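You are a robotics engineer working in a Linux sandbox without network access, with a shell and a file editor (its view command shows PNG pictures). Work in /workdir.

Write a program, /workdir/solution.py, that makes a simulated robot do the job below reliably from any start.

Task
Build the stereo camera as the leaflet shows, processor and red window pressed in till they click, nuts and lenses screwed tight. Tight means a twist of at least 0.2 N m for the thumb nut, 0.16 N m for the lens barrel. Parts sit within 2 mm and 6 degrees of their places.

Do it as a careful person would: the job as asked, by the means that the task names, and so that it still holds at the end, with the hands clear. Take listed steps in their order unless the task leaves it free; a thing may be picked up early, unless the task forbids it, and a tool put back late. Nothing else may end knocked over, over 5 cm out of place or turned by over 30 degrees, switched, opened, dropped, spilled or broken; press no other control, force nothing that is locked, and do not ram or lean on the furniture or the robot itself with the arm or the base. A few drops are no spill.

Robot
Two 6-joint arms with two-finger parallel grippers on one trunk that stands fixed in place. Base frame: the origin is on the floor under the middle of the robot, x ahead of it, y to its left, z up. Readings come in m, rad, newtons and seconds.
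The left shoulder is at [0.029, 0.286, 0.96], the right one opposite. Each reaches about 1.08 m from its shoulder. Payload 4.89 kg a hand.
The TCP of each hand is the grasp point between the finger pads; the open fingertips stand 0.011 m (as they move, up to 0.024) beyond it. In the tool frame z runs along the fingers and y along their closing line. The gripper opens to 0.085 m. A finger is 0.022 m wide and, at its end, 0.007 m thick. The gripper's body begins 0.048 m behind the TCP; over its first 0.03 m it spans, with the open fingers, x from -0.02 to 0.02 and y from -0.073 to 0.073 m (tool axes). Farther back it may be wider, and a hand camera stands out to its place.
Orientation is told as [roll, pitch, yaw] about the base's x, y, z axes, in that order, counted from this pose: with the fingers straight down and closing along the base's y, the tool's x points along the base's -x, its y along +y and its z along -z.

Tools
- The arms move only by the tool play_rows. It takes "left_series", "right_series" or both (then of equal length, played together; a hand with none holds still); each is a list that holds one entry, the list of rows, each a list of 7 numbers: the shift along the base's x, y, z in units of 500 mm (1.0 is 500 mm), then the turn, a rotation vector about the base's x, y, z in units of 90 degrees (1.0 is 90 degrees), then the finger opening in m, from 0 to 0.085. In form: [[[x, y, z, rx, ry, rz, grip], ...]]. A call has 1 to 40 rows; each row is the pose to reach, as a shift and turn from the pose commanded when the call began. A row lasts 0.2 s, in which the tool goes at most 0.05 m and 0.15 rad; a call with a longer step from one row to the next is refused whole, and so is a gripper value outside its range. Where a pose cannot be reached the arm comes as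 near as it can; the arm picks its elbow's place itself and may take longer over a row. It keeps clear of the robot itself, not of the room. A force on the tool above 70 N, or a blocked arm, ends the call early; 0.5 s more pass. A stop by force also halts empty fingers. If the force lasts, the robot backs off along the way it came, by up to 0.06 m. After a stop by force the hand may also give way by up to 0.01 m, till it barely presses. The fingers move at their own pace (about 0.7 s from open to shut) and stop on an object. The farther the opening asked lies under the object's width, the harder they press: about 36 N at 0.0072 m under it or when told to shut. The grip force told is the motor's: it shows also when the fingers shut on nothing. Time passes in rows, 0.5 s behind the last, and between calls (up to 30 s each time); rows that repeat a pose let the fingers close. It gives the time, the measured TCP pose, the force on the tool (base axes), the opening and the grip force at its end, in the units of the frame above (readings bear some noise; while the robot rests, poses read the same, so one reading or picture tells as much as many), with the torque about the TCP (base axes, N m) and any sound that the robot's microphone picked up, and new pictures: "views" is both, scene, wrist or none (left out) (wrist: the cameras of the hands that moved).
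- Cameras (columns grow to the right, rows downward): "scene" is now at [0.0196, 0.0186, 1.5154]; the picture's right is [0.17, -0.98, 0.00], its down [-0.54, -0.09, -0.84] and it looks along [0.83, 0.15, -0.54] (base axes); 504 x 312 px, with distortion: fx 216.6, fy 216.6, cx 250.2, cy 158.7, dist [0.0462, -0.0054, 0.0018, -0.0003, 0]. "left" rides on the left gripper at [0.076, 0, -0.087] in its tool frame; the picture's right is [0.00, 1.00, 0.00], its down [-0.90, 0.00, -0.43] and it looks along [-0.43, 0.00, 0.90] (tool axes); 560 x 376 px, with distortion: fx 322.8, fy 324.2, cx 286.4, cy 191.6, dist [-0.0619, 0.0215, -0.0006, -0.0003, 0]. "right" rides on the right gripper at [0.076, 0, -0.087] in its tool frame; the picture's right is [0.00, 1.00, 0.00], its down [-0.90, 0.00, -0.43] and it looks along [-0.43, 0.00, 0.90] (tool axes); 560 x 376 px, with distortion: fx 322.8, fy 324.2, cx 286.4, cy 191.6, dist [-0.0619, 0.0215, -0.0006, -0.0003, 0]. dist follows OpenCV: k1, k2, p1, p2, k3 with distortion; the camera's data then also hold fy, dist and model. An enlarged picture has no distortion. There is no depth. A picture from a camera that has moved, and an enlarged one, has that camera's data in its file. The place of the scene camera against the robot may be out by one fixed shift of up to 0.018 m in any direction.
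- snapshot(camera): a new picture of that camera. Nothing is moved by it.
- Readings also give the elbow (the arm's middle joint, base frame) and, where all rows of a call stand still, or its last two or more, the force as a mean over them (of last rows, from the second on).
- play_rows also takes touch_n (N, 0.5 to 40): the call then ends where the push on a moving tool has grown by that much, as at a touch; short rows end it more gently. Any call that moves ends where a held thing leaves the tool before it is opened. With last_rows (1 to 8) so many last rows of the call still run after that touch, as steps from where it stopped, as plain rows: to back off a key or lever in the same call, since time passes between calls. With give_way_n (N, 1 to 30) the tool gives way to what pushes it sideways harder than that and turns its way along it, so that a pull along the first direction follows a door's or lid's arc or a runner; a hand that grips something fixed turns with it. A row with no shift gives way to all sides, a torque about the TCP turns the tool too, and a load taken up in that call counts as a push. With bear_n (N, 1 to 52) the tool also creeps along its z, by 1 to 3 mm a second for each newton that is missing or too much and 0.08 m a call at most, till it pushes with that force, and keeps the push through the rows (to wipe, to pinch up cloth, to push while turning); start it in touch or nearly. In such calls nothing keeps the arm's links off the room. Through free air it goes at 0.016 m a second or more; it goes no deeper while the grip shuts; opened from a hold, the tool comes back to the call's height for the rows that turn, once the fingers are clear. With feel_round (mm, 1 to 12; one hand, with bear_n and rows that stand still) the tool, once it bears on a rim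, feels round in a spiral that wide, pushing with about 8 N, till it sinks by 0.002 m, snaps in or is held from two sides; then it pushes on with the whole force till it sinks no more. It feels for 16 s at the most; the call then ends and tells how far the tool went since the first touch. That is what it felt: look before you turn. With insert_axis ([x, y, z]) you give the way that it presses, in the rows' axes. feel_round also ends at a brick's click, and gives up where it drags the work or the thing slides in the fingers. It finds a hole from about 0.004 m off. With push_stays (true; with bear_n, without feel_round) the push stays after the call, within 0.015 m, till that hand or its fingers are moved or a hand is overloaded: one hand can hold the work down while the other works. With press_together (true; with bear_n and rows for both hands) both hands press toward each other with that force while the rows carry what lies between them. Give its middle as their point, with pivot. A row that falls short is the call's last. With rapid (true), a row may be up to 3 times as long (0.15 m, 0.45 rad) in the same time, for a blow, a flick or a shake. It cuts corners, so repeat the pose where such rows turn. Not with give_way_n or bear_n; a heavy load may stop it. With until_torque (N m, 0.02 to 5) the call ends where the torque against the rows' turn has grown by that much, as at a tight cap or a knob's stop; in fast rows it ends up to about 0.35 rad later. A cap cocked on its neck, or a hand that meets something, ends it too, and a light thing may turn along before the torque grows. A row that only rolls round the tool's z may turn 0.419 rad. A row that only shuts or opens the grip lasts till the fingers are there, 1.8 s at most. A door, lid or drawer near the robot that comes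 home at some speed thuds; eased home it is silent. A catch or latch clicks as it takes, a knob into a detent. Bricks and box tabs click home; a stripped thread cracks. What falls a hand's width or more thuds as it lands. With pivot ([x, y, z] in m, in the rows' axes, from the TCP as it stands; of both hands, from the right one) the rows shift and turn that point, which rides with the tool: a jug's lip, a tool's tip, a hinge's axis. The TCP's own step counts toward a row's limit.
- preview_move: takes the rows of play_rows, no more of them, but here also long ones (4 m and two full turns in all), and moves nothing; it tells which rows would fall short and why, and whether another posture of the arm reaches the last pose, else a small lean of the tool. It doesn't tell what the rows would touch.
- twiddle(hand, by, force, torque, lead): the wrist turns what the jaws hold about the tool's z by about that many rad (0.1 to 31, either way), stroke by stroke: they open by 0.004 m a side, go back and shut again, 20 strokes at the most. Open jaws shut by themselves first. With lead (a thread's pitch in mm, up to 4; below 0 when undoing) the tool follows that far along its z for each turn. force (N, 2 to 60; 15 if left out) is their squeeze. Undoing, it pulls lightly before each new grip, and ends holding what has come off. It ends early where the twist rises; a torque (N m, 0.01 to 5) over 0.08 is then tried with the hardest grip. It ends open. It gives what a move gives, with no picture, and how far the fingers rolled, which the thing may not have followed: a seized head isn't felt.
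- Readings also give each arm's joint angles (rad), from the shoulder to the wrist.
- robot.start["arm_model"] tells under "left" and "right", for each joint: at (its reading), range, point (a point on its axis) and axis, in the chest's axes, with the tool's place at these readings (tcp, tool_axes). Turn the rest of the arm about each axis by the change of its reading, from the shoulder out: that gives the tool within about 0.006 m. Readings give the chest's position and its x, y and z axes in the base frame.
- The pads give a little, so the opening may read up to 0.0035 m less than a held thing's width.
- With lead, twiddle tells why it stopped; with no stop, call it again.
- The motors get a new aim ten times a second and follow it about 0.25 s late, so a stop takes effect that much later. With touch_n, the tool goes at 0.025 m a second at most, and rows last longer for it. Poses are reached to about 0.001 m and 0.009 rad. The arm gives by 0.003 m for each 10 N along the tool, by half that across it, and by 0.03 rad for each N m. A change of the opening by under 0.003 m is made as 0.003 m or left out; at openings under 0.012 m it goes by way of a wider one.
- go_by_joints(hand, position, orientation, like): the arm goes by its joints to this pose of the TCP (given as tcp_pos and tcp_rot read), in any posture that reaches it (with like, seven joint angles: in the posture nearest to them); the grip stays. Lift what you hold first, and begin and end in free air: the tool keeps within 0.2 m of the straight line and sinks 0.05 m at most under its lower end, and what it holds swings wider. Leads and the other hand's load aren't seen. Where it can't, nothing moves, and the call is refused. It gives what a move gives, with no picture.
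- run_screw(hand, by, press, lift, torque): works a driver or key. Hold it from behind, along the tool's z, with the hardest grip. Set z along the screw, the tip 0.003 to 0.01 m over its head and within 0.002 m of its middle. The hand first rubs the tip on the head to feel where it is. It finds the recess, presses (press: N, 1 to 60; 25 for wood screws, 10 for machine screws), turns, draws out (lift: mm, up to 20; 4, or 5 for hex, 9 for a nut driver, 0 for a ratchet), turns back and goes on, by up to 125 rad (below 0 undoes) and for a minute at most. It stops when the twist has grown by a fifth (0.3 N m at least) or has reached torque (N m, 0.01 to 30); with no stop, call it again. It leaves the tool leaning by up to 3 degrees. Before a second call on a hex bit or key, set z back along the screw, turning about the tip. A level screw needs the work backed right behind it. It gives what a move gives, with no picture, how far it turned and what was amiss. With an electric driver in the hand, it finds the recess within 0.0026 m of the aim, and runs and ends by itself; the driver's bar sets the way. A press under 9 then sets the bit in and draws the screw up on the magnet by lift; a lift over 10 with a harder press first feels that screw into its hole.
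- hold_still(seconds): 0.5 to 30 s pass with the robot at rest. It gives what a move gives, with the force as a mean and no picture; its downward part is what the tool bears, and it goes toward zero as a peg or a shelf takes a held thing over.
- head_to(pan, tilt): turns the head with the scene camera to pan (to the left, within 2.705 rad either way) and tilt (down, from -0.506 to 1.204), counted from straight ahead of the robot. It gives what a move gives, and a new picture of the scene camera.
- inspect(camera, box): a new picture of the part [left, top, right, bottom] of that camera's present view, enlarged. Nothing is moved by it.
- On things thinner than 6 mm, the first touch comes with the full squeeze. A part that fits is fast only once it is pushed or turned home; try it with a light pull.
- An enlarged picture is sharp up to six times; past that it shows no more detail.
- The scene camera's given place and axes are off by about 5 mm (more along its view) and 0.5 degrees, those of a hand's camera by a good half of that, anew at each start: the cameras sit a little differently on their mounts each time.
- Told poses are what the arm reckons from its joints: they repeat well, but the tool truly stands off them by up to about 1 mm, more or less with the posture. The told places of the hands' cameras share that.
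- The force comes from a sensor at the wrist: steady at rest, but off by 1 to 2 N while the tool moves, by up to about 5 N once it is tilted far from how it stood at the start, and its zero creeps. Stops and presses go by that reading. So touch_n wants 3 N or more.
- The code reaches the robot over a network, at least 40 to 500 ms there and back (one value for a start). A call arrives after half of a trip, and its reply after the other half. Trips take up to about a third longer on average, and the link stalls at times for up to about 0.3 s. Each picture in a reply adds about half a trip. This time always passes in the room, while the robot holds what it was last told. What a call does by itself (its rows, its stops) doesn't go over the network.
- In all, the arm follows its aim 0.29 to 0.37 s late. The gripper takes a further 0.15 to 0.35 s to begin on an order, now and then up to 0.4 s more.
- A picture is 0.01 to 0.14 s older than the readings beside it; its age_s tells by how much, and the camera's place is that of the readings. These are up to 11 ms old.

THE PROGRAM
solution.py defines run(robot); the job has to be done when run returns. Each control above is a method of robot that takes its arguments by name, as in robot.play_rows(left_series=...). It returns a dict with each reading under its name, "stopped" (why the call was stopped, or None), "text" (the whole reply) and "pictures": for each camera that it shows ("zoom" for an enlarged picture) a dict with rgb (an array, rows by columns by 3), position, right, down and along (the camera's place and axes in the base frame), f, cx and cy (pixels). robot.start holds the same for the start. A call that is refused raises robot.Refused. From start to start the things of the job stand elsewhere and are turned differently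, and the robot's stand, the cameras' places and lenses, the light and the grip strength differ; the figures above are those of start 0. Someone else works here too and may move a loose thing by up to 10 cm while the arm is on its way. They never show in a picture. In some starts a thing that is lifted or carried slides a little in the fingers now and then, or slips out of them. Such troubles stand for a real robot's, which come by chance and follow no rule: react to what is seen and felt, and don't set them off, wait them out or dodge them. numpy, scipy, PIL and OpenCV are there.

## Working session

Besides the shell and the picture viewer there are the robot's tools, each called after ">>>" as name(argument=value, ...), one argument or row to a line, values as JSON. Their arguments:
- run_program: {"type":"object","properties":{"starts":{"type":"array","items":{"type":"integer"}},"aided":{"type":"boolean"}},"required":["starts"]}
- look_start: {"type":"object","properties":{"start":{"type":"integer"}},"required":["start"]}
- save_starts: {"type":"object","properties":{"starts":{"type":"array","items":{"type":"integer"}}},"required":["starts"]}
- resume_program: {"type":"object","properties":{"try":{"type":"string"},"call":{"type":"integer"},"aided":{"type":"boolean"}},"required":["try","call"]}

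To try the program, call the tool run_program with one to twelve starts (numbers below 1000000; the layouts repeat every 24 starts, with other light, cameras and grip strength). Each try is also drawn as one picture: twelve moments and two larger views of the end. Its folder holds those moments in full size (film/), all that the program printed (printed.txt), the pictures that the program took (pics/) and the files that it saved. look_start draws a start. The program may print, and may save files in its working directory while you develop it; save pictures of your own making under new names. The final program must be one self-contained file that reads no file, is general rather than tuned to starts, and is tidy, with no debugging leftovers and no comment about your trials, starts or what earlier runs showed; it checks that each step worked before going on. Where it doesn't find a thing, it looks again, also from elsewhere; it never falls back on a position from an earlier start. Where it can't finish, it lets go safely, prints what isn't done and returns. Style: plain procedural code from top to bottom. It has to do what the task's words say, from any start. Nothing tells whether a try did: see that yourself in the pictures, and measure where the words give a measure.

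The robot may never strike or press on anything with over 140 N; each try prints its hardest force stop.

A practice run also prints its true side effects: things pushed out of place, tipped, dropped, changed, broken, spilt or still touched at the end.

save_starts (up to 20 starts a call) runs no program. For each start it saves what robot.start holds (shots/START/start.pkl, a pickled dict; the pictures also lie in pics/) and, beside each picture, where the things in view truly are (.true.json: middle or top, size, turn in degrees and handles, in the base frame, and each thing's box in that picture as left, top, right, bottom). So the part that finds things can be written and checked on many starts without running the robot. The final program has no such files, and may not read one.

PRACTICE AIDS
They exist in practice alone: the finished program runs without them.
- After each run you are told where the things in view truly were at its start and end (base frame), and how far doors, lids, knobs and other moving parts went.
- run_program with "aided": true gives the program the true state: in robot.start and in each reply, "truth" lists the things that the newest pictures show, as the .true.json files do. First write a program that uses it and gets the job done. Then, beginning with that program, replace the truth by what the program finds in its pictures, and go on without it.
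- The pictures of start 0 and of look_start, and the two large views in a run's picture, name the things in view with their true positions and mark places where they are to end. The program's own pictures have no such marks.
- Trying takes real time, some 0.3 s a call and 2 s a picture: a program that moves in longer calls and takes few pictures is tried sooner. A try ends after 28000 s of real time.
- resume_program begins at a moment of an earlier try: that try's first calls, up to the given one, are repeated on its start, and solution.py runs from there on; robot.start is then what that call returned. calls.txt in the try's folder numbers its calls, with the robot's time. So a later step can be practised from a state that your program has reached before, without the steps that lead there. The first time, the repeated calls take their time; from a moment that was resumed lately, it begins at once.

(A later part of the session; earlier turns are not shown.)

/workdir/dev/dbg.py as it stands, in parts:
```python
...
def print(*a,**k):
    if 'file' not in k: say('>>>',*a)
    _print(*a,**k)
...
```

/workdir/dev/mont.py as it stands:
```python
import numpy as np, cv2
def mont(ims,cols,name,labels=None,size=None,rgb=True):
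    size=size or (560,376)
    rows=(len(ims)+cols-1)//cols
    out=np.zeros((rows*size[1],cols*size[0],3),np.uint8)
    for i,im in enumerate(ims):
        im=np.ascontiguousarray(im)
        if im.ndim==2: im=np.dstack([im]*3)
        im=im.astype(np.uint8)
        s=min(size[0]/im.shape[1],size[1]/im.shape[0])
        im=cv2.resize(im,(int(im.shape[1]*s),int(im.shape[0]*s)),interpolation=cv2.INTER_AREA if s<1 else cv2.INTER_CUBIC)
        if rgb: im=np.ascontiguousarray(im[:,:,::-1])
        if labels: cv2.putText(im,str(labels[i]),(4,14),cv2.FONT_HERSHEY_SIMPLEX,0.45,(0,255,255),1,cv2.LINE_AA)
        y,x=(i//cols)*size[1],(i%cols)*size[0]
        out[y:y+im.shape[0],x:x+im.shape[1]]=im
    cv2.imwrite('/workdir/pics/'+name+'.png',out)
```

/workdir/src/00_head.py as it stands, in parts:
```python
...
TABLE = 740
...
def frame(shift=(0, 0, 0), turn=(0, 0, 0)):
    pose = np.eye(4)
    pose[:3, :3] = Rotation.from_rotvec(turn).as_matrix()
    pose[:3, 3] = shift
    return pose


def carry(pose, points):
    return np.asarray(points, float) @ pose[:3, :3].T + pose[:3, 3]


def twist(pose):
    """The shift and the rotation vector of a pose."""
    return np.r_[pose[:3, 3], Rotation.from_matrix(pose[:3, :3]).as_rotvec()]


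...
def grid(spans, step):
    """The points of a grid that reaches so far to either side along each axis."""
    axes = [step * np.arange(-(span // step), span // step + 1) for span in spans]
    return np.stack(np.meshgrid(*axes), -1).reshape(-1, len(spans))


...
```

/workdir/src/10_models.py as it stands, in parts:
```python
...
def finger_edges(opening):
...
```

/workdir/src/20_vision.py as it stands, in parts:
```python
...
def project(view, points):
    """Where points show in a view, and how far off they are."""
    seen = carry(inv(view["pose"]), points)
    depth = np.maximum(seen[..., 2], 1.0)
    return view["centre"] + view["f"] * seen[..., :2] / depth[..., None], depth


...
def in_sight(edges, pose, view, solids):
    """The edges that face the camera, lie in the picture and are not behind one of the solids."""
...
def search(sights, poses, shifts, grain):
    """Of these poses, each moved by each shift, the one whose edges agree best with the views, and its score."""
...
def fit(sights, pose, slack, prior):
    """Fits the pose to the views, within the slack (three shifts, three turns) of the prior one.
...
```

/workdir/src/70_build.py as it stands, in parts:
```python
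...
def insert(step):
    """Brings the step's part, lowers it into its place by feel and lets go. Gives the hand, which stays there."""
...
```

View /workdir/pics/m1.png

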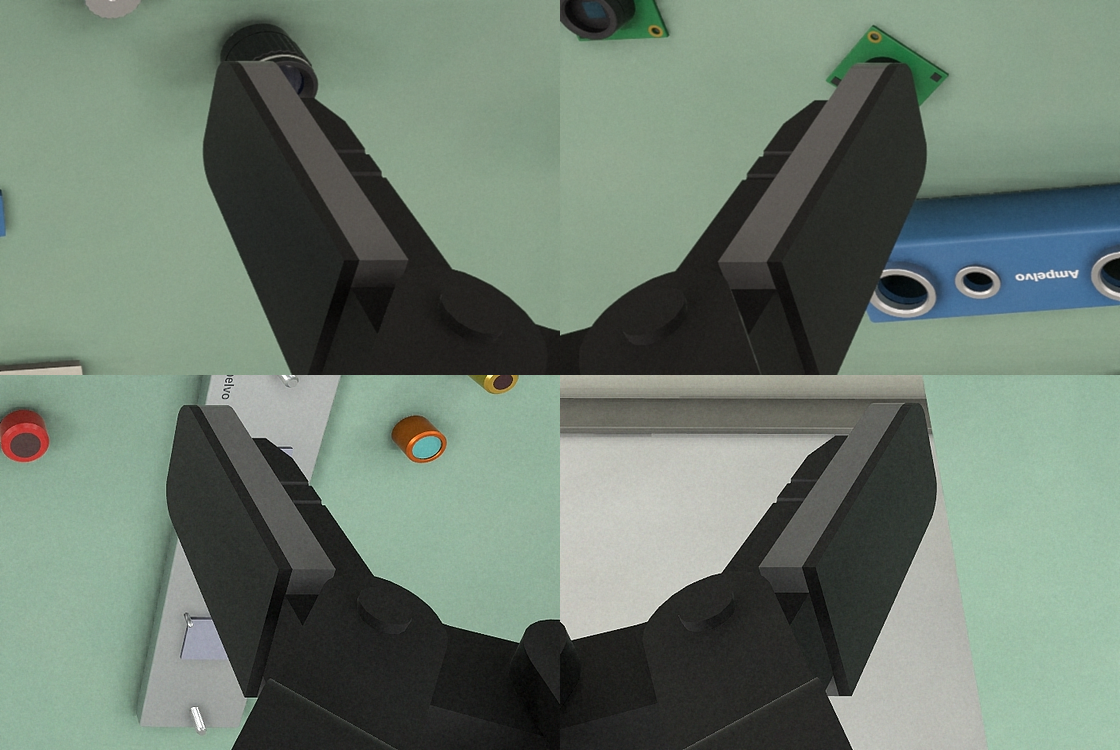

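```bash
cd /workdir; export OMP_NUM_THREADS=1 OPENBLAS_NUM_THREADS=1; for n in 004 005 009 010; do cat runs/051_start15/pics/${n}_zoom.json; echo; done; cat dev/core.py | head -30; cat dev/g_finger.py | head -60; ls runs/04*/pics/00[459]_zoom.png | wc -l
```

```text
{"position": [0.6032, 0.3009, 1.0366], "right": [-0.0004, 1.0, 0.0008], "down": [0.9018, -0.0, 0.4323], "along": [0.4323, 0.0009, -0.9018], "f": 769.4, "cx": -68.5, "cy": -82.0, "age_s": 0.049}
{"position": [0.6032, 0.3009, 1.0366], "right": [-0.0004, 1.0, 0.0008], "down": [0.9017, -0.0, 0.4324], "along": [0.4324, 0.001, -0.9017], "f": 769.8, "cx": 639.8, "cy": -82.0, "age_s": 0.046}
{"position": [0.6041, -0.3004, 1.0366], "right": [-0.0013, 1.0, 0.0004], "down": [0.9027, 0.001, 0.4304], "along": [0.4304, 0.0009, -0.9027], "f": 771.8, "cx": -75.9, "cy": -81.6, "age_s": 0.03}
{"position": [0.6041, -0.3005, 1.0366], "right": [-0.0012, 1.0, 0.0004], "down": [0.9026, 0.0009, 0.4305], "along": [0.4305, 0.0009, -0.9026], "f": 775.2, "cx": 637.4, "cy": -82.6, "age_s": 0.027}
import numpy as np, cv2
from scipy.ndimage import gaussian_filter1d
from scipy.spatial.transform import Rotation
X, Y, Z = np.eye(3)
def frame(shift=(0, 0, 0), turn=(0, 0, 0)):
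    T = np.eye(4)
    T[:3, :3] = Rotation.from_rotvec(turn).as_matrix()
    T[:3, 3] = shift
    return T
inv=np.linalg.inv
def carry(T, points):
    return np.asarray(points, float) @ T[:3, :3].T + T[:3, 3]
def twist(T):
    return np.r_[T[:3, 3], Rotation.from_matrix(T[:3, :3]).as_rotvec()]
def make_view(pic):
    img = pic["rgb"].astype(np.float32)
    f, cx, cy = pic["f"], pic["cx"], pic["cy"]
    if "dist" in pic:
        lens = np.array([[f, 0, cx], [0, pic["fy"], cy], [0, 0, 1]])
        ideal = np.array([[f, 0, cx], [0, f, cy], [0, 0, 1]])
        img = cv2.undistort(img, lens, np.array(pic["dist"], float), None, ideal)
    pose = np.eye(4)
    pose[:3, :3] = Rotation.from_matrix(np.column_stack([pic["right"], pic["down"], pic["along"]])).as_matrix()
    pose[:3, 3] = np.array(pic["position"]) * 1000
    return {"img": cv2.GaussianBlur(img, (0, 0), 0.8), "pose": pose, "f": f, "centre": np.array([cx, cy])}
def project(view, points):
    q = carry(inv(view["pose"]), points)
    depth = np.maximum(q[..., 2], 1.0)
    return view["centre"] + view["f"] * q[..., :2] / depth[..., None], depth
def ring(r, z, tint, at=(0, 0), facing=0, hole=False, n=None):
import sys; sys.path.insert(0,'dev')
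from core import *; from mont import mont
import pickle
from scipy.optimize import least_squares
np.set_printoptions(suppress=True,linewidth=200,precision=2)
HE=pickle.load(open('dev/handeye.pkl','rb'))
G0=dict(x1=11.,x2=-11.,t0=0.,t1=1.5,t2=6.5,zs=-2.5,zb=-7.,tip85=11.1,tip60=19.1,tip40=22.7,tip20=24.4,back=-37.5)
def model(g,w):
    tip=g['tip%d'%(5*round(w/5))]; a=w/2; e=[]
    for s in (1,-1):
        e+=[line((g['x1'],s*(a+g['t1']),tip-36),(g['x1'],s*(a+g['t1']),tip-8),-s*Y,LIGHT,n=18),
            line((g['x1'],s*(a+g['t2']),tip-33),(g['x1'],s*(a+g['t2']),tip-13),s*Y,LIGHT,n=12),
            line((g['x2'],s*(a+g['t0']),tip-36),(g['x2'],s*(a+g['t0']),tip-8),-s*Y,DARK,n=18),
            line((-4,s*(a+g['t0']),tip),(4,s*(a+g['t0']),tip),-s*Y,DARK,n=6),
            line((9.5,s*(a+0.8),tip+g['zs']),(9.5,s*(a+5.8),tip+g['zs']),Z,DARK,n=8),
            line((7,s*(a+7.5),tip+g['zb']),(7,s*(a+9.5),tip+g['zb']),Z,DARK,n=4),
            line((g['x1'],s*(a+2.2),tip+g['back']),(g['x1'],s*(a+5.8),tip+g['back']),-Z,LIGHT,n=5)]
    return np.concatenate(e)
sets=[]
for st in (3,5,6,8):
    L=pickle.load(open(f'runs/007_start{st}/log.pkl','rb'))
    for h in ('left','right'):
        if (st,h) not in HE: continue
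        x=HE[(st,h)]; M=frame(x[:3],x[3:6]/1000)
        vs=[]
        for l in L:
            if l['name']=='finger' and l['hand']==h:
                v=make_view(l['zoom']); T=np.eye(4); T[:3,:3]=l['pose'][1]; T[:3,3]=l['pose'][0]*1000
                v['pose']=inv(T)@v['pose']; v['w']=l['open']*1000
                vs.append(v)
        if st==3: print([twist(v['pose']) for v in vs])
        nom=frame(np.mean([twist(v['pose'])[:3] for v in vs],0),Rotation.from_matrix([v['pose'][:3,:3] for v in vs]).mean().as_rotvec())
        print(st,h,twist(nom)[:3],nom[:3,2]*100,[v['w'] for v in vs])
        for v in vs: v['pose']=nom@M
        sets.append(dict(st=st,h=h,views=vs,x=np.zeros(6)))
keys=list(G0); gv=np.array([G0[k] for k in keys]); I=np.eye(4)
def resid(s,g,x):
    T=frame(x[:3],x[3:]/1000); out=[]
    for v,(idx,tg,nr,_) in zip(s['views'],s['ms']):
        at,d=project(v,carry(T,model(g,v['w'])[idx,0])); out.append(np.sum((at-tg)*nr,1)*d/v['f'])
    return np.concatenate(out)
for it,reach in enumerate((2,1.5,1,1,0.7,0.5,0.5)):
    g=dict(zip(keys,gv))
    for s in sets: s['ms']=[match(model(g,v['w']),frame(s['x'][:3],s['x'][3:]/1000),v,reach) for v in s['views']]
    def fun(p):
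        g=dict(zip(keys,p)); xs=p[len(keys):].reshape(-1,6)
        return np.concatenate([resid(s,g,x) for s,x in zip(sets,xs)]+[(xs*[.3,.3,.3,.03,.03,.03]).ravel()*0.3,xs.mean(0)*[3,3,3,.3,.3,.3]])
    r=least_squares(fun,np.r_[gv,np.concatenate([s['x'] for s in sets])],loss='soft_l1',f_scale=reach/8,max_nfev=8)
    gv=r.x[:len(keys)]
    for i,s in enumerate(sets): s['x']=r.x[len(keys)+6*i:][:6]
    print(reach,np.median(abs(r.fun)).round(3),dict(zip(keys,gv.round(2).tolist())),flush=True)
g=dict(zip(keys,gv))
for s in sets:
    print(s['st'],s['h'],s['x'])
    for sel in ((0,1),(2,),(3,),(4,),(0,1,4)):
        s2=dict(views=[s['views'][i] for i in sel],ms=[s['ms'][i] for i in sel])
        r=least_squares(lambda x:resid(s2,g,x),s['x'],loss='cauchy',f_scale=0.05); print('     ',sel,r.x,np.median(abs(r.fun)).round(3))
s=sets[1]
mont([draw(s['views'][i],model(g,s['views'][i]['w']),frame(s['x'][:3],s['x'][3:]/1000),s['ms'][i][1]) for i in (0,2,3,4)],2,'m1',size=(840,564))
78
```

```bash
cd /workdir; export OMP_NUM_THREADS=1 OPENBLAS_NUM_THREADS=1; cat > dev/t_cal.py <<'E'
import sys,glob,json,time
exec(''.join(open(p).read() for p in sorted(glob.glob('/workdir/src/[0-9]*.py'))))
np.set_printoptions(suppress=True,linewidth=220,precision=2)
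a=np.radians(25.5)
MOUNT=np.eye(4); MOUNT[:3,:3]=np.column_stack([[0,1,0],[-np.cos(a),0,-np.sin(a)],[-np.sin(a),0,np.cos(a)]]); MOUNT[:3,3]=(76,0,-87)
def load(run,n):
    j=json.load(open(f'{run}/pics/{n}_zoom.json')); im=cv2.imread(f'{run}/pics/{n}_zoom.png')[:,:,::-1]
    return {"image":cv2.GaussianBlur(im.astype(np.float32),(0,0),0.8),"pose":MOUNT.copy(),"f":j['f'],"centre":np.array([j['cx'],j['cy']])}
def draw(view,edges,pose):
    im=(255*(np.clip(view['image'],0,255)/255)**0.6).astype(np.uint8).copy()
    for p in project(view,carry(pose,edges[:,0]))[0]: cv2.circle(im,tuple((p*16).astype(int)),20,(255,255,0),-1,cv2.LINE_AA,4)
    return im[:,:,::-1]
def cal(views,spans=(8,8,16),step=1):
    pose,edges=np.eye(4),finger_edges(85.1)
    sights=[(view,in_sight(edges,pose,view,np.zeros((0,1,4)))) for view in views]
    shifts=grid(spans,step)@views[0]["pose"][:3,:3].T
    seen,score=search([(view,edges[::2]) for view,edges in sights],[pose],shifts,step)
    s0=seen
    seen,share=fit(sights,seen,(10,10,10,0.01,0.01,0.01),seen)
    return seen,share,score,sights
if __name__=='__main__':
    run='runs/051_start15'; out=[]
    for spans in ((8,8,16),(10,10,26)):
        views=[load(run,n) for n in ('004','005')]
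        seen,share,score,sights=cal(views,spans)
        print(twist(inv(MOUNT)@inv(seen)@MOUNT)*[1,1,1,1e3,1e3,1e3],share,score)
        out.append(np.hstack([draw(v,e,seen) for v,e in sights]))
    cv2.imwrite('pics/m1.png',np.vstack(out))
E
python3 dev/t_cal.py
```

```text
[ 0.79 -1.63  2.42  1.54 -1.96  6.29] 0.7672413793103449 18.801859075242962
[ 0.79 -1.63  2.42  1.54 -1.96  6.29] 0.7672413793103449 18.801859075242962
```

View /workdir/pics/m1.png

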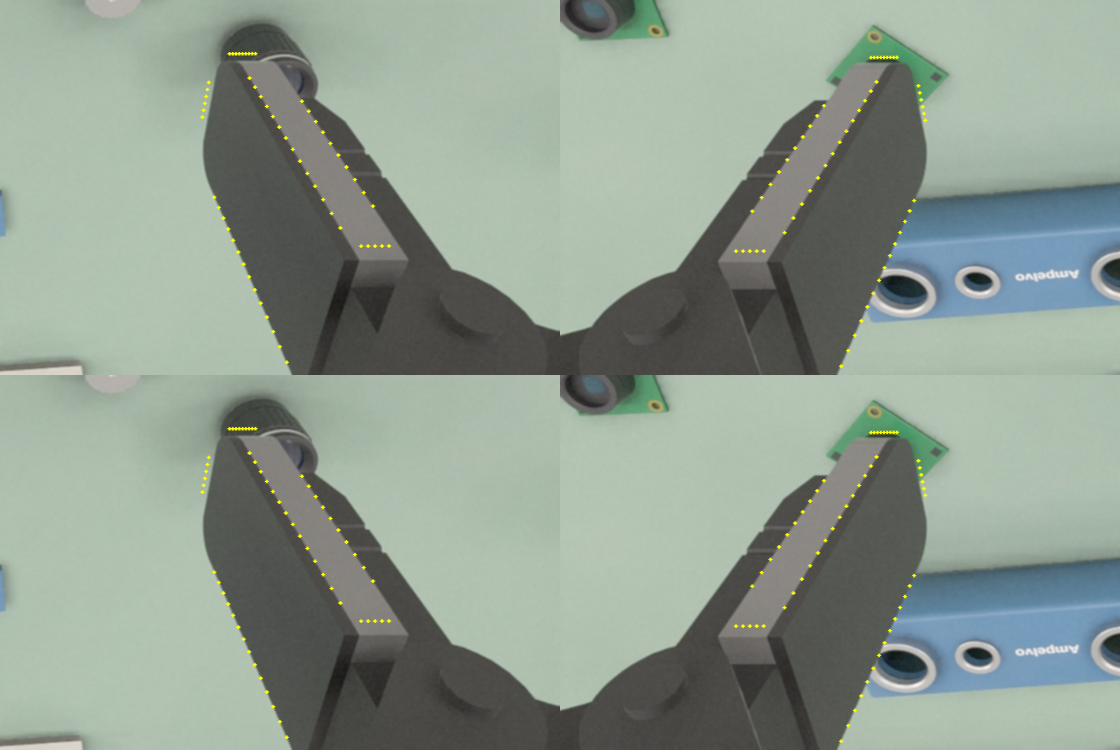

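```bash
cd /workdir; export OMP_NUM_THREADS=1 OPENBLAS_NUM_THREADS=1; cat > dev/t_cal2.py <<'E'
import sys; sys.path.insert(0,'/workdir/dev')
from t_cal import *
import os,re
seen_st={}
for run in sorted(glob.glob('runs/0[2-5]*_start*')):
    st=int(run.split('start')[1])
    if not os.path.exists(run+'/calls.txt'): continue
    c=[l.split()[3] for l in open(run+'/calls.txt').read().splitlines()[:8]]
    if c==['play_rows','play_rows','inspect','inspect']*2 and os.path.exists(run+'/pics/010_zoom.png'): seen_st[st]=run
def tw(seen): return twist(inv(MOUNT)@inv(seen)@MOUNT)*[1,1,1,1e3,1e3,1e3]
for st,run in sorted(seen_st.items()):
    for ns in (('004','005'),('009','010')):
        views=[load(run,n) for n in ns]
        seen,share,score,sights=cal(views)
        fits=[fit(sights,p,(10,10,10,0.01,0.01,0.01),p) for p in (seen@frame(k*Z) for k in np.arange(-9,9.1,1.5))]
        s2,sh2=max(fits,key=lambda f:f[1])
        print(st,ns[0],'%.2f %.0f'%(share,score),tw(seen),'| %.2f'%sh2,(tw(s2)-tw(seen)).round(1),' '.join('%.0f'%(100*f[1]) for f in fits),flush=True)
E
python3 dev/t_cal2.py
```

```text
0 004 1.00 31 [ 2.12  1.1   1.23 -2.98  3.43  0.71] | 1.00 [-0.1 -0.   0.  -0.3  0.5 -0.1] 62 61 65 68 72 100 100 100 74 71 68 61 62
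0 009 1.00 31 [ 0.13  1.82 -0.26 -1.33  2.92 -4.21] | 1.00 [-0.1 -0.   0.  -0.1  0.6 -0.2] 53 55 55 60 66 100 100 100 100 100 100 56 56Traceback (most recent call last):
  File "/workdir/dev/t_cal2.py", line 13, in <module>
    views=[load(run,n) for n in ns]
           ~~~~^^^^^^^
  File "/workdir/dev/t_cal.py", line 7, in load
    j=json.load(open(f'{run}/pics/{n}_zoom.json')); im=cv2.imread(f'{run}/pics/{n}_zoom.png')[:,:,::-1]
                ~~~~^^^^^^^^^^^^^^^^^^^^^^^^^^^^^
FileNotFoundError: [Errno 2] No such file or directory: 'runs/024_start1/pics/005_zoom.json'
```

```bash
cd /workdir; export OMP_NUM_THREADS=1 OPENBLAS_NUM_THREADS=1; python3 - <<'E'
s=open('dev/t_cal2.py').read()
s=s.replace("and os.path.exists(run+'/pics/010_zoom.png'): seen_st[st]=run","and len(glob.glob(run+'/pics/*_zoom.png'))>4: seen_st[st]=run")
s=s.replace("    for ns in (('004','005'),('009','010')):","    z=[os.path.basename(p)[:3] for p in sorted(glob.glob(run+'/pics/*_zoom.png'))]\n    for ns in (z[:2],z[2:4]):")
s=s.replace("        seen,share,score,sights=cal(views)","        if any(abs(v['f']-770)>30 for v in views): print(st,run,ns,'skip'); continue\n        seen,share,score,sights=cal(views)")
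open('dev/t_cal2.py','w').write(s)
E
python3 dev/t_cal2.py > /tmp/cal.txt; cut -c1-170 /tmp/cal.txt | awk '{print}' | grep -v "1.00 [0-9][0-9] .*| 1.00" ; wc -l /tmp/cal.txt
```

```text
2 runs/029_start2 ['318', '340'] skip
2 runs/029_start2 ['344', '348'] skip
3 004 0.93 21 [-1.04  0.45 -7.76 -0.45 -0.72  2.38] | 0.93 [ 0.   0.  -0.   0.1 -0.3  0.2] 54 59 63 63 66 93 93 93 72 67 66 64 64
3 009 0.82 23 [ 1.16  2.53 -5.04 -0.8   1.86  9.64] | 0.95 [-0.8 -0.5  1.7  4.2  2.6 -8.4] 57 65 71 72 95 95 82 82 75 72 71 55 53
5 004 0.98 30 [ 3.67 -0.22  1.03  1.82  5.89  2.24] | 0.98 [-0.1  0.  -0.   0.2  0.7 -0.2] 49 53 58 61 65 98 98 98 98 64 60 60 58
5 009 0.97 27 [-2.67  1.77 -3.78  5.86  0.76 -2.51] | 0.97 [-0.   0.1 -0.   0.6  0.2 -0.1] 52 51 55 65 65 97 97 97 97 63 62 63 57
6 003 0.98 28 [ 0.5   3.14 -2.38  3.68 -0.09 -2.7 ] | 0.98 [-0.   0.  -0.   0.4  0.1 -0.1] 61 66 66 67 77 98 98 98 69 67 63 53 56
6 008 0.97 26 [ 0.31  0.42  7.65  5.13 -3.5   1.16] | 0.97 [ 0.1  0.1 -0.   0.8 -0.8  0.3] 52 52 57 59 64 97 97 97 97 67 66 62 62
8 004 0.99 30 [ 1.1   0.31  0.64  8.65  2.05 -0.67] | 0.99 [-0.   0.1 -0.   1.   0.3 -0.1] 48 50 56 59 67 99 99 99 99 71 71 71 71
9 004 0.95 22 [ 0.03 -3.19  0.48  2.73  1.57 -0.2 ] | 0.95 [-0.1  0.1 -0.   0.6  0.4 -0.3] 57 61 63 69 66 95 95 95 72 74 71 66 61
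9 009 0.91 25 [-1.08  2.2   4.82 -3.8  -0.11 -8.59] | 0.94 [ 0.7  0.1  0.4  3.9 -1.8  8.8] 53 56 61 67 82 94 91 91 74 74 65 66 62
10 004 0.97 29 [ 1.45 -0.8  -1.85  0.97  2.9   1.89] | 0.97 [-0.1  0.  -0.   0.1  0.4 -0.1] 58 62 69 68 72 97 97 97 79 72 77 74 70
10 009 0.99 28 [ 2.56 -1.6  -3.64  4.18 -2.15  2.57] | 1.00 [ 0.1  0.1 -0.   0.8 -0.7  0.4] 50 52 57 61 66 100 100 100 100 66 66 66 66
11 009 0.98 21 [-3.39  1.11 -4.32  1.8  -3.8  10.01] | 0.99 [ 0.2  0.1 -0.   0.7 -1.3  0.7] 62 64 67 70 67 99 99 99 74 70 70 75 68
12 004 0.99 29 [ 0.34  3.38 -0.57  3.73 -0.1  -2.47] | 0.99 [-0.   0.  -0.   0.4  0.1 -0.1] 56 66 64 72 70 99 99 99 80 71 66 64 55
15 004 0.77 19 [ 0.79 -1.63  2.42  1.54 -1.96  6.29] | 0.93 [-0.3 -0.2  1.3  6.1  0.6 -4.7] 54 57 67 66 93 92 91 73 71 71 68 65 65
15 009 0.93 28 [ 1.33  1.   -6.72  1.3   0.8  -3.33] | 0.93 [-0.   0.  -0.   0.1  0.3 -0.2] 63 62 68 70 74 93 93 90 88 77 78 72 70
16 009 0.98 26 [ 0.1  -0.51  5.37  8.18 -2.09  0.38] | 0.97 [ 0.1  0.1 -0.   1.4 -0.7  0.4] 56 60 57 59 66 97 97 97 66 59 61 61 63
17 009 0.99 28 [ 0.95  1.11 -1.19  0.67 -1.78  5.73] | 0.99 [ 0.1  0.  -0.   0.4 -0.7  0.4] 55 58 59 64 67 99 99 99 91 78 69 69 61
24 009 0.99 26 [-2.51 -1.22  4.28  5.8  -0.65 -0.47] | 0.99 [ 0.   0.1 -0.   0.7 -0.1  0. ] 49 52 57 61 66 99 99 99 99 99 60 57 54
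26 004 0.98 27 [ 0.14 -0.35 -1.52  1.87 -0.13 -3.26] | 0.98 [-0.   0.  -0.   0.2  0.1 -0.1] 59 58 64 69 69 98 98 98 72 70 67 66 59
26 009 0.98 27 [ 0.23 -0.85  7.96  4.37 -1.47 -2.46] | 0.98 [ 0.   0.1 -0.   0.5 -0.1  0. ] 52 51 56 63 64 98 98 98 98 98 66 66 66
27 003 0.93 23 [-1.73  1.33 -0.05  2.84 -2.48  2.53] | 0.93 [ 0.1  0.1 -0.   0.9 -1.   0.6] 51 50 54 59 64 93 93 93 93 93 65 61 61
27 009 0.99 25 [ 0.49  1.53  2.54  3.71 -2.04  3.01] | 0.99 [ 0.1  0.1 -0.   0.6 -0.6  0.3] 52 53 57 60 67 99 99 99 76 76 76 76 71
29 003 0.97 23 [-5.08 -0.96  6.8   6.97 -4.88 -1.48] | 0.97 [ 0.1  0.1 -0.   1.  -0.8  0.3] 55 59 65 66 68 97 97 97 72 74 68 66 59
29 009 0.96 26 [ 0.29 -1.32  1.72 -0.54  0.06  3.07] | 0.96 [ 0.  -0.   0.  -0.1 -0.1  0.1] 53 53 61 62 68 96 96 96 66 65 65 66 64
30 009 0.98 25 [ 0.88 -0.46 -1.65  4.18 -1.62  2.43] | 0.98 [ 0.1  0.1 -0.   0.7 -0.5  0.3] 56 54 60 65 70 98 98 98 66 68 68 69 59
31 004 0.97 27 [ 0.56 -1.26  4.51  5.44  1.85 -4.74] | 0.97 [-0.1  0.1 -0.   0.6  0.5 -0.2] 47 48 53 59 64 97 97 97 97 97 59 59 59
32 003 0.98 27 [ 1.39  0.85 -2.39  5.53 -0.08  4.  ] | 0.98 [ 0.   0.1 -0.   0.7 -0.1  0.1] 53 52 54 59 67 98 98 98 70 71 70 71 66
33 004 0.91 22 [ 0.55  0.21 -1.57  0.55 -2.26 -3.62] | 0.92 [ 0.3 -0.1 -0.  -1.1 -1.4  1.8] 45 49 56 58 64 91 91 91 92 63 61 60 61
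35 runs/040_start35 ['316', '322'] skip
35 runs/040_start35 ['326', '329'] skip
48 008 0.98 30 [ 1.43 -3.48  0.63  5.66  1.19 -6.76] | 0.98 [-0.1  0.1 -0.   0.7  0.5 -0.3] 48 51 57 58 63 98 98 98 98 98 59 56 52
50 004 0.97 23 [ 3.27  1.46  7.09  3.44  2.25 -1.3 ] | 0.97 [-0.1  0.  -0.   0.4  0.4 -0.1] 50 53 56 61 66 97 97 97 97 97 58 60 60
51 003 0.98 21 [-1.63  1.73  4.77  5.78  3.95  5.88] | 0.98 [-0.   0.1 -0.   0.8  0.2  0.1] 52 53 56 64 67 98 98 98 98 98 60 62 60
53 003 0.98 29 [ 1.3   0.1   1.73  4.83 -0.04 -6.09] | 0.98 [-0.   0.1 -0.   0.6  0.3 -0.2] 47 50 54 59 66 98 98 98 98 66 66 59 56
53 008 0.96 25 [-0.83 -0.13 -1.73  3.16 -5.17  2.56] | 0.96 [ 0.1  0.  -0.   0.4 -0.9  0.3] 52 54 55 60 65 96 96 96 96 66 63 61 56
54 004 0.98 29 [ 1.19 -0.6  -1.26  4.17  0.61 -1.95] | 0.98 [-0.   0.  -0.   0.5  0.1 -0.1] 47 47 53 59 64 98 98 98 98 98 98 55 51
54 009 0.97 25 [-1.43 -2.45 -0.15  6.64 -0.83 -1.27] | 0.98 [ 0.   0.1 -0.   1.  -0.1  0.1] 61 56 61 68 71 98 98 98 76 66 65 59 68
55 004 0.99 28 [0.6  1.04 3.38 4.32 2.43 2.5 ] | 0.99 [-0.   0.  -0.   0.5  0.2 -0. ] 53 51 60 63 65 99 99 99 99 66 65 65 64
56 runs/042_start56 ['297', '302'] skip
56 runs/042_start56 ['306', '309'] skip
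57 004 0.92 21 [-1.22 -0.96 -7.73 -1.87 -1.99 -0.31] | 0.92 [ 0.1 -0.1  0.  -0.5 -0.5  0.3] 56 59 62 66 66 92 92 92 71 68 66 66 65
58 runs/047_start58 ['409', '414'] skip
58 runs/047_start58 ['418', '432'] skip
59 009 0.97 20 [3.65 1.41 0.95 5.94 2.68 2.51] | 0.97 [-0.   0.1 -0.   1.   0.1  0.1] 49 54 56 59 65 97 97 97 67 67 61 60 60
74 004 0.99 28 [ 0.17  1.65 -1.68  6.36 -3.54  5.05] | 0.98 [ 0.1  0.1 -0.   0.6 -0.8  0.3] 53 55 59 61 64 98 98 98 98 69 69 68 51
74 009 0.94 29 [ 2.18  1.82 -0.35 -1.06 -0.41  1.08] | 0.94 [ 0.  -0.   0.  -0.1 -0.1  0. ] 59 62 66 72 74 94 94 91 92 74 70 74 75
75 004 0.93 19 [-0.15 -1.88  8.36 -1.65 -3.29 -3.27] | 0.94 [ 0.  -0.   0.  -0.5 -0.1 -0.1] 46 50 53 60 64 92 92 92 92 92 94 58 52
77 004 0.98 30 [0.37 0.46 0.27 2.75 1.89 4.78] | 0.98 [-0.   0.  -0.   0.3  0.   0.1] 53 56 62 59 65 98 98 98 68 65 67 61 61
77 009 0.96 27 [ 0.31  2.21  5.59  3.45  5.21 -5.86] | 0.96 [-0.1  0.  -0.   0.4  1.1 -0.4] 56 59 65 65 69 96 96 96 87 66 65 63 60
78 004 0.97 26 [ 3.5  -1.98  2.72  1.8   4.09  8.1 ] | 0.97 [-0.   0.  -0.   0.2  0.2  0. ] 50 52 54 62 64 97 97 97 97 61 60 61 53
78 009 0.98 24 [-3.88  0.84  1.52  6.45 -1.75 -0.18] | 0.99 [ 0.1  0.1 -0.   1.  -0.5  0.2] 52 56 57 63 64 99 99 99 70 70 70 70 54
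80 003 0.98 29 [-0.47 -2.66 -0.85  3.59 -1.01 -1.8 ] | 0.98 [ 0.   0.  -0.   0.4 -0.   0. ] 50 53 61 59 65 98 98 98 98 66 63 65 67
80 009 0.99 30 [-4.21 -2.36  1.75 -1.65 -5.17  1.67] | 0.99 [ 0.1 -0.  -0.  -0.2 -0.8  0.3] 53 58 61 64 67 99 99 99 99 61 62 58 58
82 004 0.99 25 [-2.14  0.66 -5.67  2.06  2.05 -0.5 ] | 1.00 [-0.1  0.  -0.   0.3  0.4 -0.1] 47 51 57 60 66 100 100 100 67 71 69 69 70
106 004 0.97 28 [-0.86  0.11 -1.95 -1.2   2.05 -2.32] | 0.97 [-0.1 -0.   0.  -0.1  0.4 -0.2] 51 53 57 61 66 97 97 97 97 72 72 67 66
104 /tmp/cal.txt
```

```bash
cd /workdir; ls shots shots/14 shots/14/pics; python3 - <<'E'
import cv2,numpy as np,glob,pickle
ims=[]
for s in (14,38,0,7):
    p=glob.glob(f'shots/{s}/pics/*scene.png')[0]; ims.append(cv2.resize(cv2.imread(p),None,fx=1.6,fy=1.6,interpolation=cv2.INTER_CUBIC))
    d=pickle.load(open(f'shots/{s}/start.pkl','rb')); print(s,[ (k,d[k]) for k in d if 'head' in k or 'tcp_pos' in k or 'chest' in k]); print({k:v for k,v in d['pictures']['scene'].items() if k!='rgb'})
cv2.imwrite('pics/m1.png',np.vstack([np.hstack(ims[:2]),np.hstack(ims[2:])]))
E
cat shots/14/pics/*scene.true.json | head -c 2500
```

```text
shots:
0
1
10
11
12
13
14
15
16
17
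2
3
38
39
4
5
6
7
8
9

shots/14:
pics
start.pkl

shots/14/pics:
000_left.json
000_left.png
000_left.true.json
000_right.json
000_right.png
000_right.true.json
000_scene.json
000_scene.png
000_scene.true.json
14 [('left_tcp_pos', [0.5474, 0.2412, 1.037]), ('right_tcp_pos', [0.6572, -0.1739, 1.0507]), ('chest position', [0.0002, 0.0001, 0.9601]), ('chest axes', [[1.0, 0.0, 0.0], [0.0, 1.0, 0.0], [0.0, 0.0, 1.0]]), ('head pan, tilt', [0.033, 0.881])]
{'position': array([0.0042, 0.003 , 1.4848]), 'right': array([ 0.0332, -0.9994,  0.    ]), 'down': array([-0.771 , -0.0256, -0.6364]), 'along': array([ 0.636 ,  0.0211, -0.7714]), 'f': 216.8, 'cx': 250.2, 'cy': 158.7, 'fy': 216.8, 'dist': array([ 0.0462, -0.0054,  0.0018, -0.0003,  0.    ]), 'model': 'radial', 'age_s': 0.036}
38 [('left_tcp_pos', [0.5879, 0.2899, 1.0181]), ('right_tcp_pos', [0.5372, -0.1601, 1.0582]), ('chest position', [-0.0001, -0.0002, 0.9601]), ('chest axes', [[1.0, 0.0, 0.0], [0.0, 1.0, 0.0], [0.0, 0.0, 1.0]]), ('head pan, tilt', [0.223, 0.873])]
{'position': array([0.0027, 0.0201, 1.4856]), 'right': array([ 0.2215, -0.9752,  0.    ]), 'down': array([-0.7467, -0.1696, -0.6432]), 'along': array([ 0.6272,  0.1425, -0.7657]), 'f': 232.2, 'cx': 250.2, 'cy': 158.7, 'fy': 232.2, 'dist': array([ 0.0462, -0.0054,  0.0018, -0.0003,  0.    ]), 'model': 'radial', 'age_s': 0.046}
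0 [('left_tcp_pos', [0.6541, 0.1447, 0.9932]), ('right_tcp_pos', [0.5559, -0.2835, 0.9863]), ('chest position', [0.0001, 0.0001, 0.9599]), ('chest axes', [[1.0, -0.0004, 0.0], [0.0004, 1.0, 0.0], [0.0, 0.0, 1.0]]), ('head pan, tilt', [0.175, 0.574])]
{'position': array([0.0196, 0.0186, 1.5154]), 'right': array([ 0.173 , -0.9849,  0.    ]), 'down': array([-0.5354, -0.094 , -0.8394]), 'along': array([ 0.8267,  0.1452, -0.5436]), 'f': 216.6, 'cx': 250.2, 'cy': 158.7, 'fy': 216.6, 'dist': array([ 0.0462, -0.0054,  0.0018, -0.0003,  0.    ]), 'model': 'radial', 'age_s': 0.089}
7 [('left_tcp_pos', [0.5593, 0.2371, 1.0558]), ('right_tcp_pos', [0.6421, -0.1657, 1.015]), ('chest position', [0.0002, -0.0002, 0.9599]), ('chest axes', [[1.0, -0.0004, 0.0], [0.0004, 1.0, 0.0], [0.0, 0.0, 1.0]]), ('head pan, tilt', [0.044, 0.777])]
{'position': array([0.0109, 0.0042, 1.4946]), 'right': array([ 0.0426, -0.9991,  0.    ]), 'down': array([-0.7009, -0.0299, -0.7127]), 'along': array([ 0.712 ,  0.0304, -0.7015]), 'f': 246.2, 'cx': 250.2, 'cy': 158.7, 'fy': 246.3, 'dist': array([ 0.0462, -0.0054,  0.0018, -0.0003,  0.    ]), 'model': 'radial', 'age_s': 0.021}
{"time_s": 0.0, "things": [{"name": "back plate", "centre": [0.862, 0.236, 0.752], "size": [0.258, 0.058, 0.024], "yaw": 38.0, "tilt": 0, "foot_top_z": [0.74, 0.764], "box": [199, 109, 228, 140]}, {"name": "sensor board", "centre": [1.043, 0.22, 0.747], "size": [0.041, 0.041, 0.014], "yaw": 123.0, "tilt": 0, "foot_top_z": [0.74, 0.754], "box": [212, 99, 221, 105]}, {"name": "filter cell", "centre": [0.655, 0.281, 0.747], "size": [0.018, 0.018, 0.014], "yaw": -180.0, "tilt": 0, "foot_top_z": [0.74, 0.754]}, {"name": "sensor board", "centre": [0.687, 0.06, 0.747], "size": [0.041, 0.041, 0.014], "yaw": 134.0, "tilt": 0, "foot_top_z": [0.74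, 0.754], "box": [236, 144, 249, 153]}, {"name": "filter cell", "centre": [0.717, 0.191, 0.747], "size": [0.018, 0.018, 0.014], "yaw": -141.0, "tilt": 0, "foot_top_z": [0.74, 0.754]}, {"name": "dot projector", "centre": [0.546, 0.201, 0.752], "size": [0.014, 0.014, 0.024], "yaw": 44.0, "tilt": 0, "foot_top_z": [0.74, 0.764]}, {"name": "front cover", "centre": [0.876, 0.079, 0.757], "size": [0.254, 0.054, 0.035], "yaw": 33.0, "tilt": 0, "foot_top_z": [0.74, 0.775], "box": [226, 107, 256, 137]}, {"name": "thumb nut", "centre": [0.935, 0.397, 0.747], "size": [0.026, 0.026, 0.015], "yaw": -179.0, "tilt": 0, "foot_top_z": [0.74, 0.755]}, {"name": "thumb nut", "centre": [0.763, -0.104, 0.747], "size": [0.026, 0.026, 0.015], "yaw": 16.0, "tilt": 0, "foot_top_z": [0.74, 0.755], "box": [273, 134, 279, 139]}, {"name": "projector window", "centre": [0.602, 0.158, 0.748], "size": [0.022, 0.022, 0.016], "yaw": 64.0, "tilt": 0, "foot_top_z": [0.74, 0.756], "box": [217, 159, 221, 164]}, {"name": "lens barrel", "centre": [0.808, 0.344, 0.756], "size": [0.033, 0.033, 0.033], "yaw": 158.0, "tilt": 0, "foot_top_z": [0.74, 0.773], "box": [182, 123, 189, 132]}, {"name": "lens barrel", "centre": [0.455, -0.073, 0.756], "size": [0.033, 0.033, 0.033], "yaw": -145.0, "tilt": 0, "foot_top_z": [0.74, 0.773], "box": [269, 184, 278, 195]}]}
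```

View /workdir/pics/m1.png

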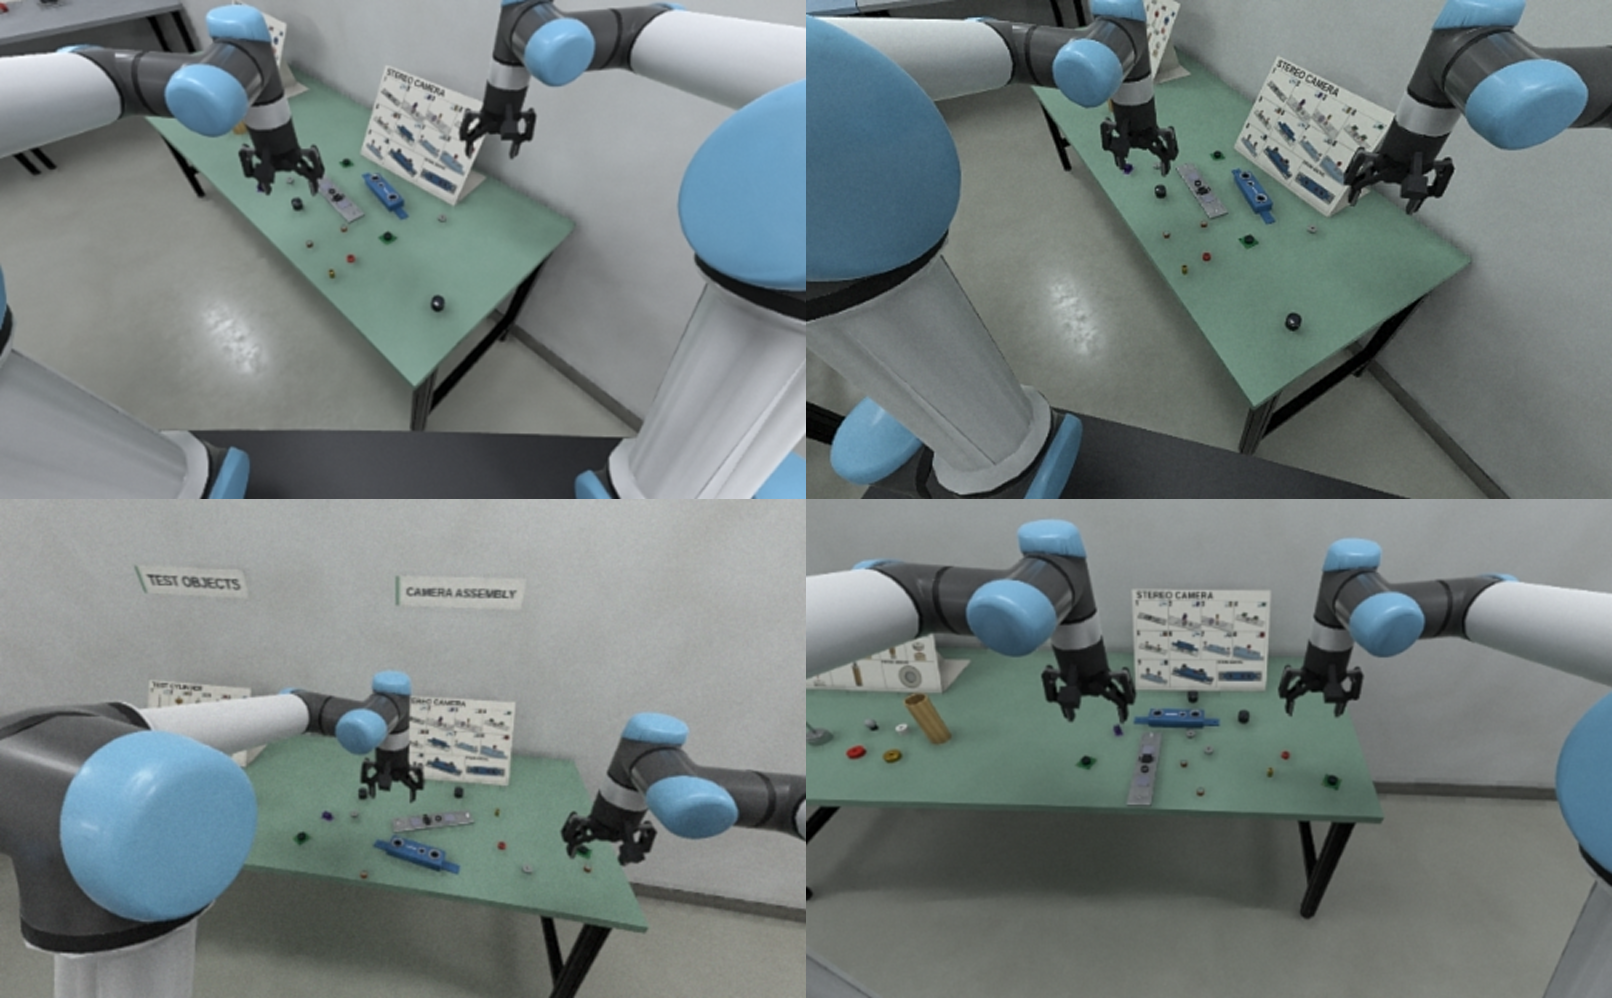

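```bash
cd /workdir; export OMP_NUM_THREADS=1 OPENBLAS_NUM_THREADS=1; cat > dev/t_tab.py <<'E'
import sys,glob,json,pickle
exec(''.join(open(p).read() for p in sorted(glob.glob('/workdir/src/[0-9]*.py'))))
sys.path.insert(0,'/workdir/dev')
from mont import mont
np.set_printoptions(suppress=True,linewidth=220,precision=2)
def view_of(pic):
    lens=np.array([[pic['f'],0,pic['cx']],[0,pic['fy'],pic['cy']],[0,0,1]])
    ideal=lens.copy(); ideal[1,1]=pic['f']
    im=cv2.undistort(np.ascontiguousarray(pic['rgb']),lens,np.array(pic['dist'],float),None,ideal)
    pose=frame(1000*np.array(pic['position']),Rotation.from_matrix(np.column_stack([pic['right'],pic['down'],pic['along']])).as_rotvec())
    return dict(image=cv2.GaussianBlur(im.astype(np.float32),(0,0),0.8),pose=pose,f=pic['f'],centre=np.array([pic['cx'],pic['cy']]))
if __name__=='__main__':
    ims=[];labs=[]
    G=grid((1000,1500,0),10).reshape(301,201,3)+(1000,500,TABLE)
    for s in sorted(int(p.split('/')[1]) for p in glob.glob('shots/*')):
        d=pickle.load(open(f'shots/{s}/start.pkl','rb')); v=view_of(d['pictures']['scene'])
        at,depth=project(v,G)
        top=cv2.remap(v['image'],at.astype(np.float32),None,cv2.INTER_LINEAR)
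        ims.append(np.ascontiguousarray(top.transpose(1,0,2)[::-1,::-1,::-1]).astype(np.uint8)); labs.append(str(s))
        logs=np.log(v['image']+10); c=np.dstack([logs[...,::2]-logs[...,1:2]])
        g=(c[...,0]<-0.1)&(c[...,1]<-0.03)
        print(s,'green',np.median(c[g],0),g.mean().round(2),'rest',np.median(c[~g],0))
    print(ims[0].shape); rows=[np.hstack(ims[i:i+5]) for i in range(0,20,5)]
    cv2.imwrite('pics/m1.png',np.vstack(rows))
E
python3 dev/t_tab.py
```

```text
0 green [-0.2 -0.1] 0.11 rest [-0.02 -0.01]
1 green [-0.16 -0.15] 0.17 rest [ 0.02 -0.05]
2 green [-0.22 -0.09] 0.15 rest [-0.04  0.  ]
3 green [-0.18 -0.12] 0.13 rest [ 0.   -0.03]
4 green [-0.17 -0.14] 0.14 rest [ 0.01 -0.04]
5 green [-0.17 -0.11] 0.14 rest [ 0.   -0.02]
6 green [-0.15 -0.13] 0.14 rest [ 0.03 -0.05]
7 green [-0.21 -0.1 ] 0.16 rest [-0.03 -0.01]
8 green [-0.16 -0.13] 0.12 rest [ 0.02 -0.04]
9 green [-0.16 -0.14] 0.1 rest [ 0.02 -0.04]
10 green [-0.23 -0.1 ] 0.14 rest [-0.05 -0.  ]
11 green [-0.19 -0.11] 0.11 rest [-0.01 -0.01]
12 green [-0.18 -0.11] 0.1 rest [ 0.   -0.01]
13 green [-0.18 -0.12] 0.14 rest [-0.   -0.03]
14 green [-0.2  -0.08] 0.12 rest [-0.02  0.01]
15 green [-0.22 -0.07] 0.18 rest [-0.03  0.  ]
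16 green [-0.21 -0.1 ] 0.14 rest [-0.03 -0.01]
17 green [-0.24 -0.09] 0.11 rest [-0.06  0.01]
38 green [-0.23 -0.11] 0.15 rest [-0.05 -0.01]
39 green [-0.21 -0.09] 0.16 rest [-0.03 -0.  ]
(201, 301, 3)
```

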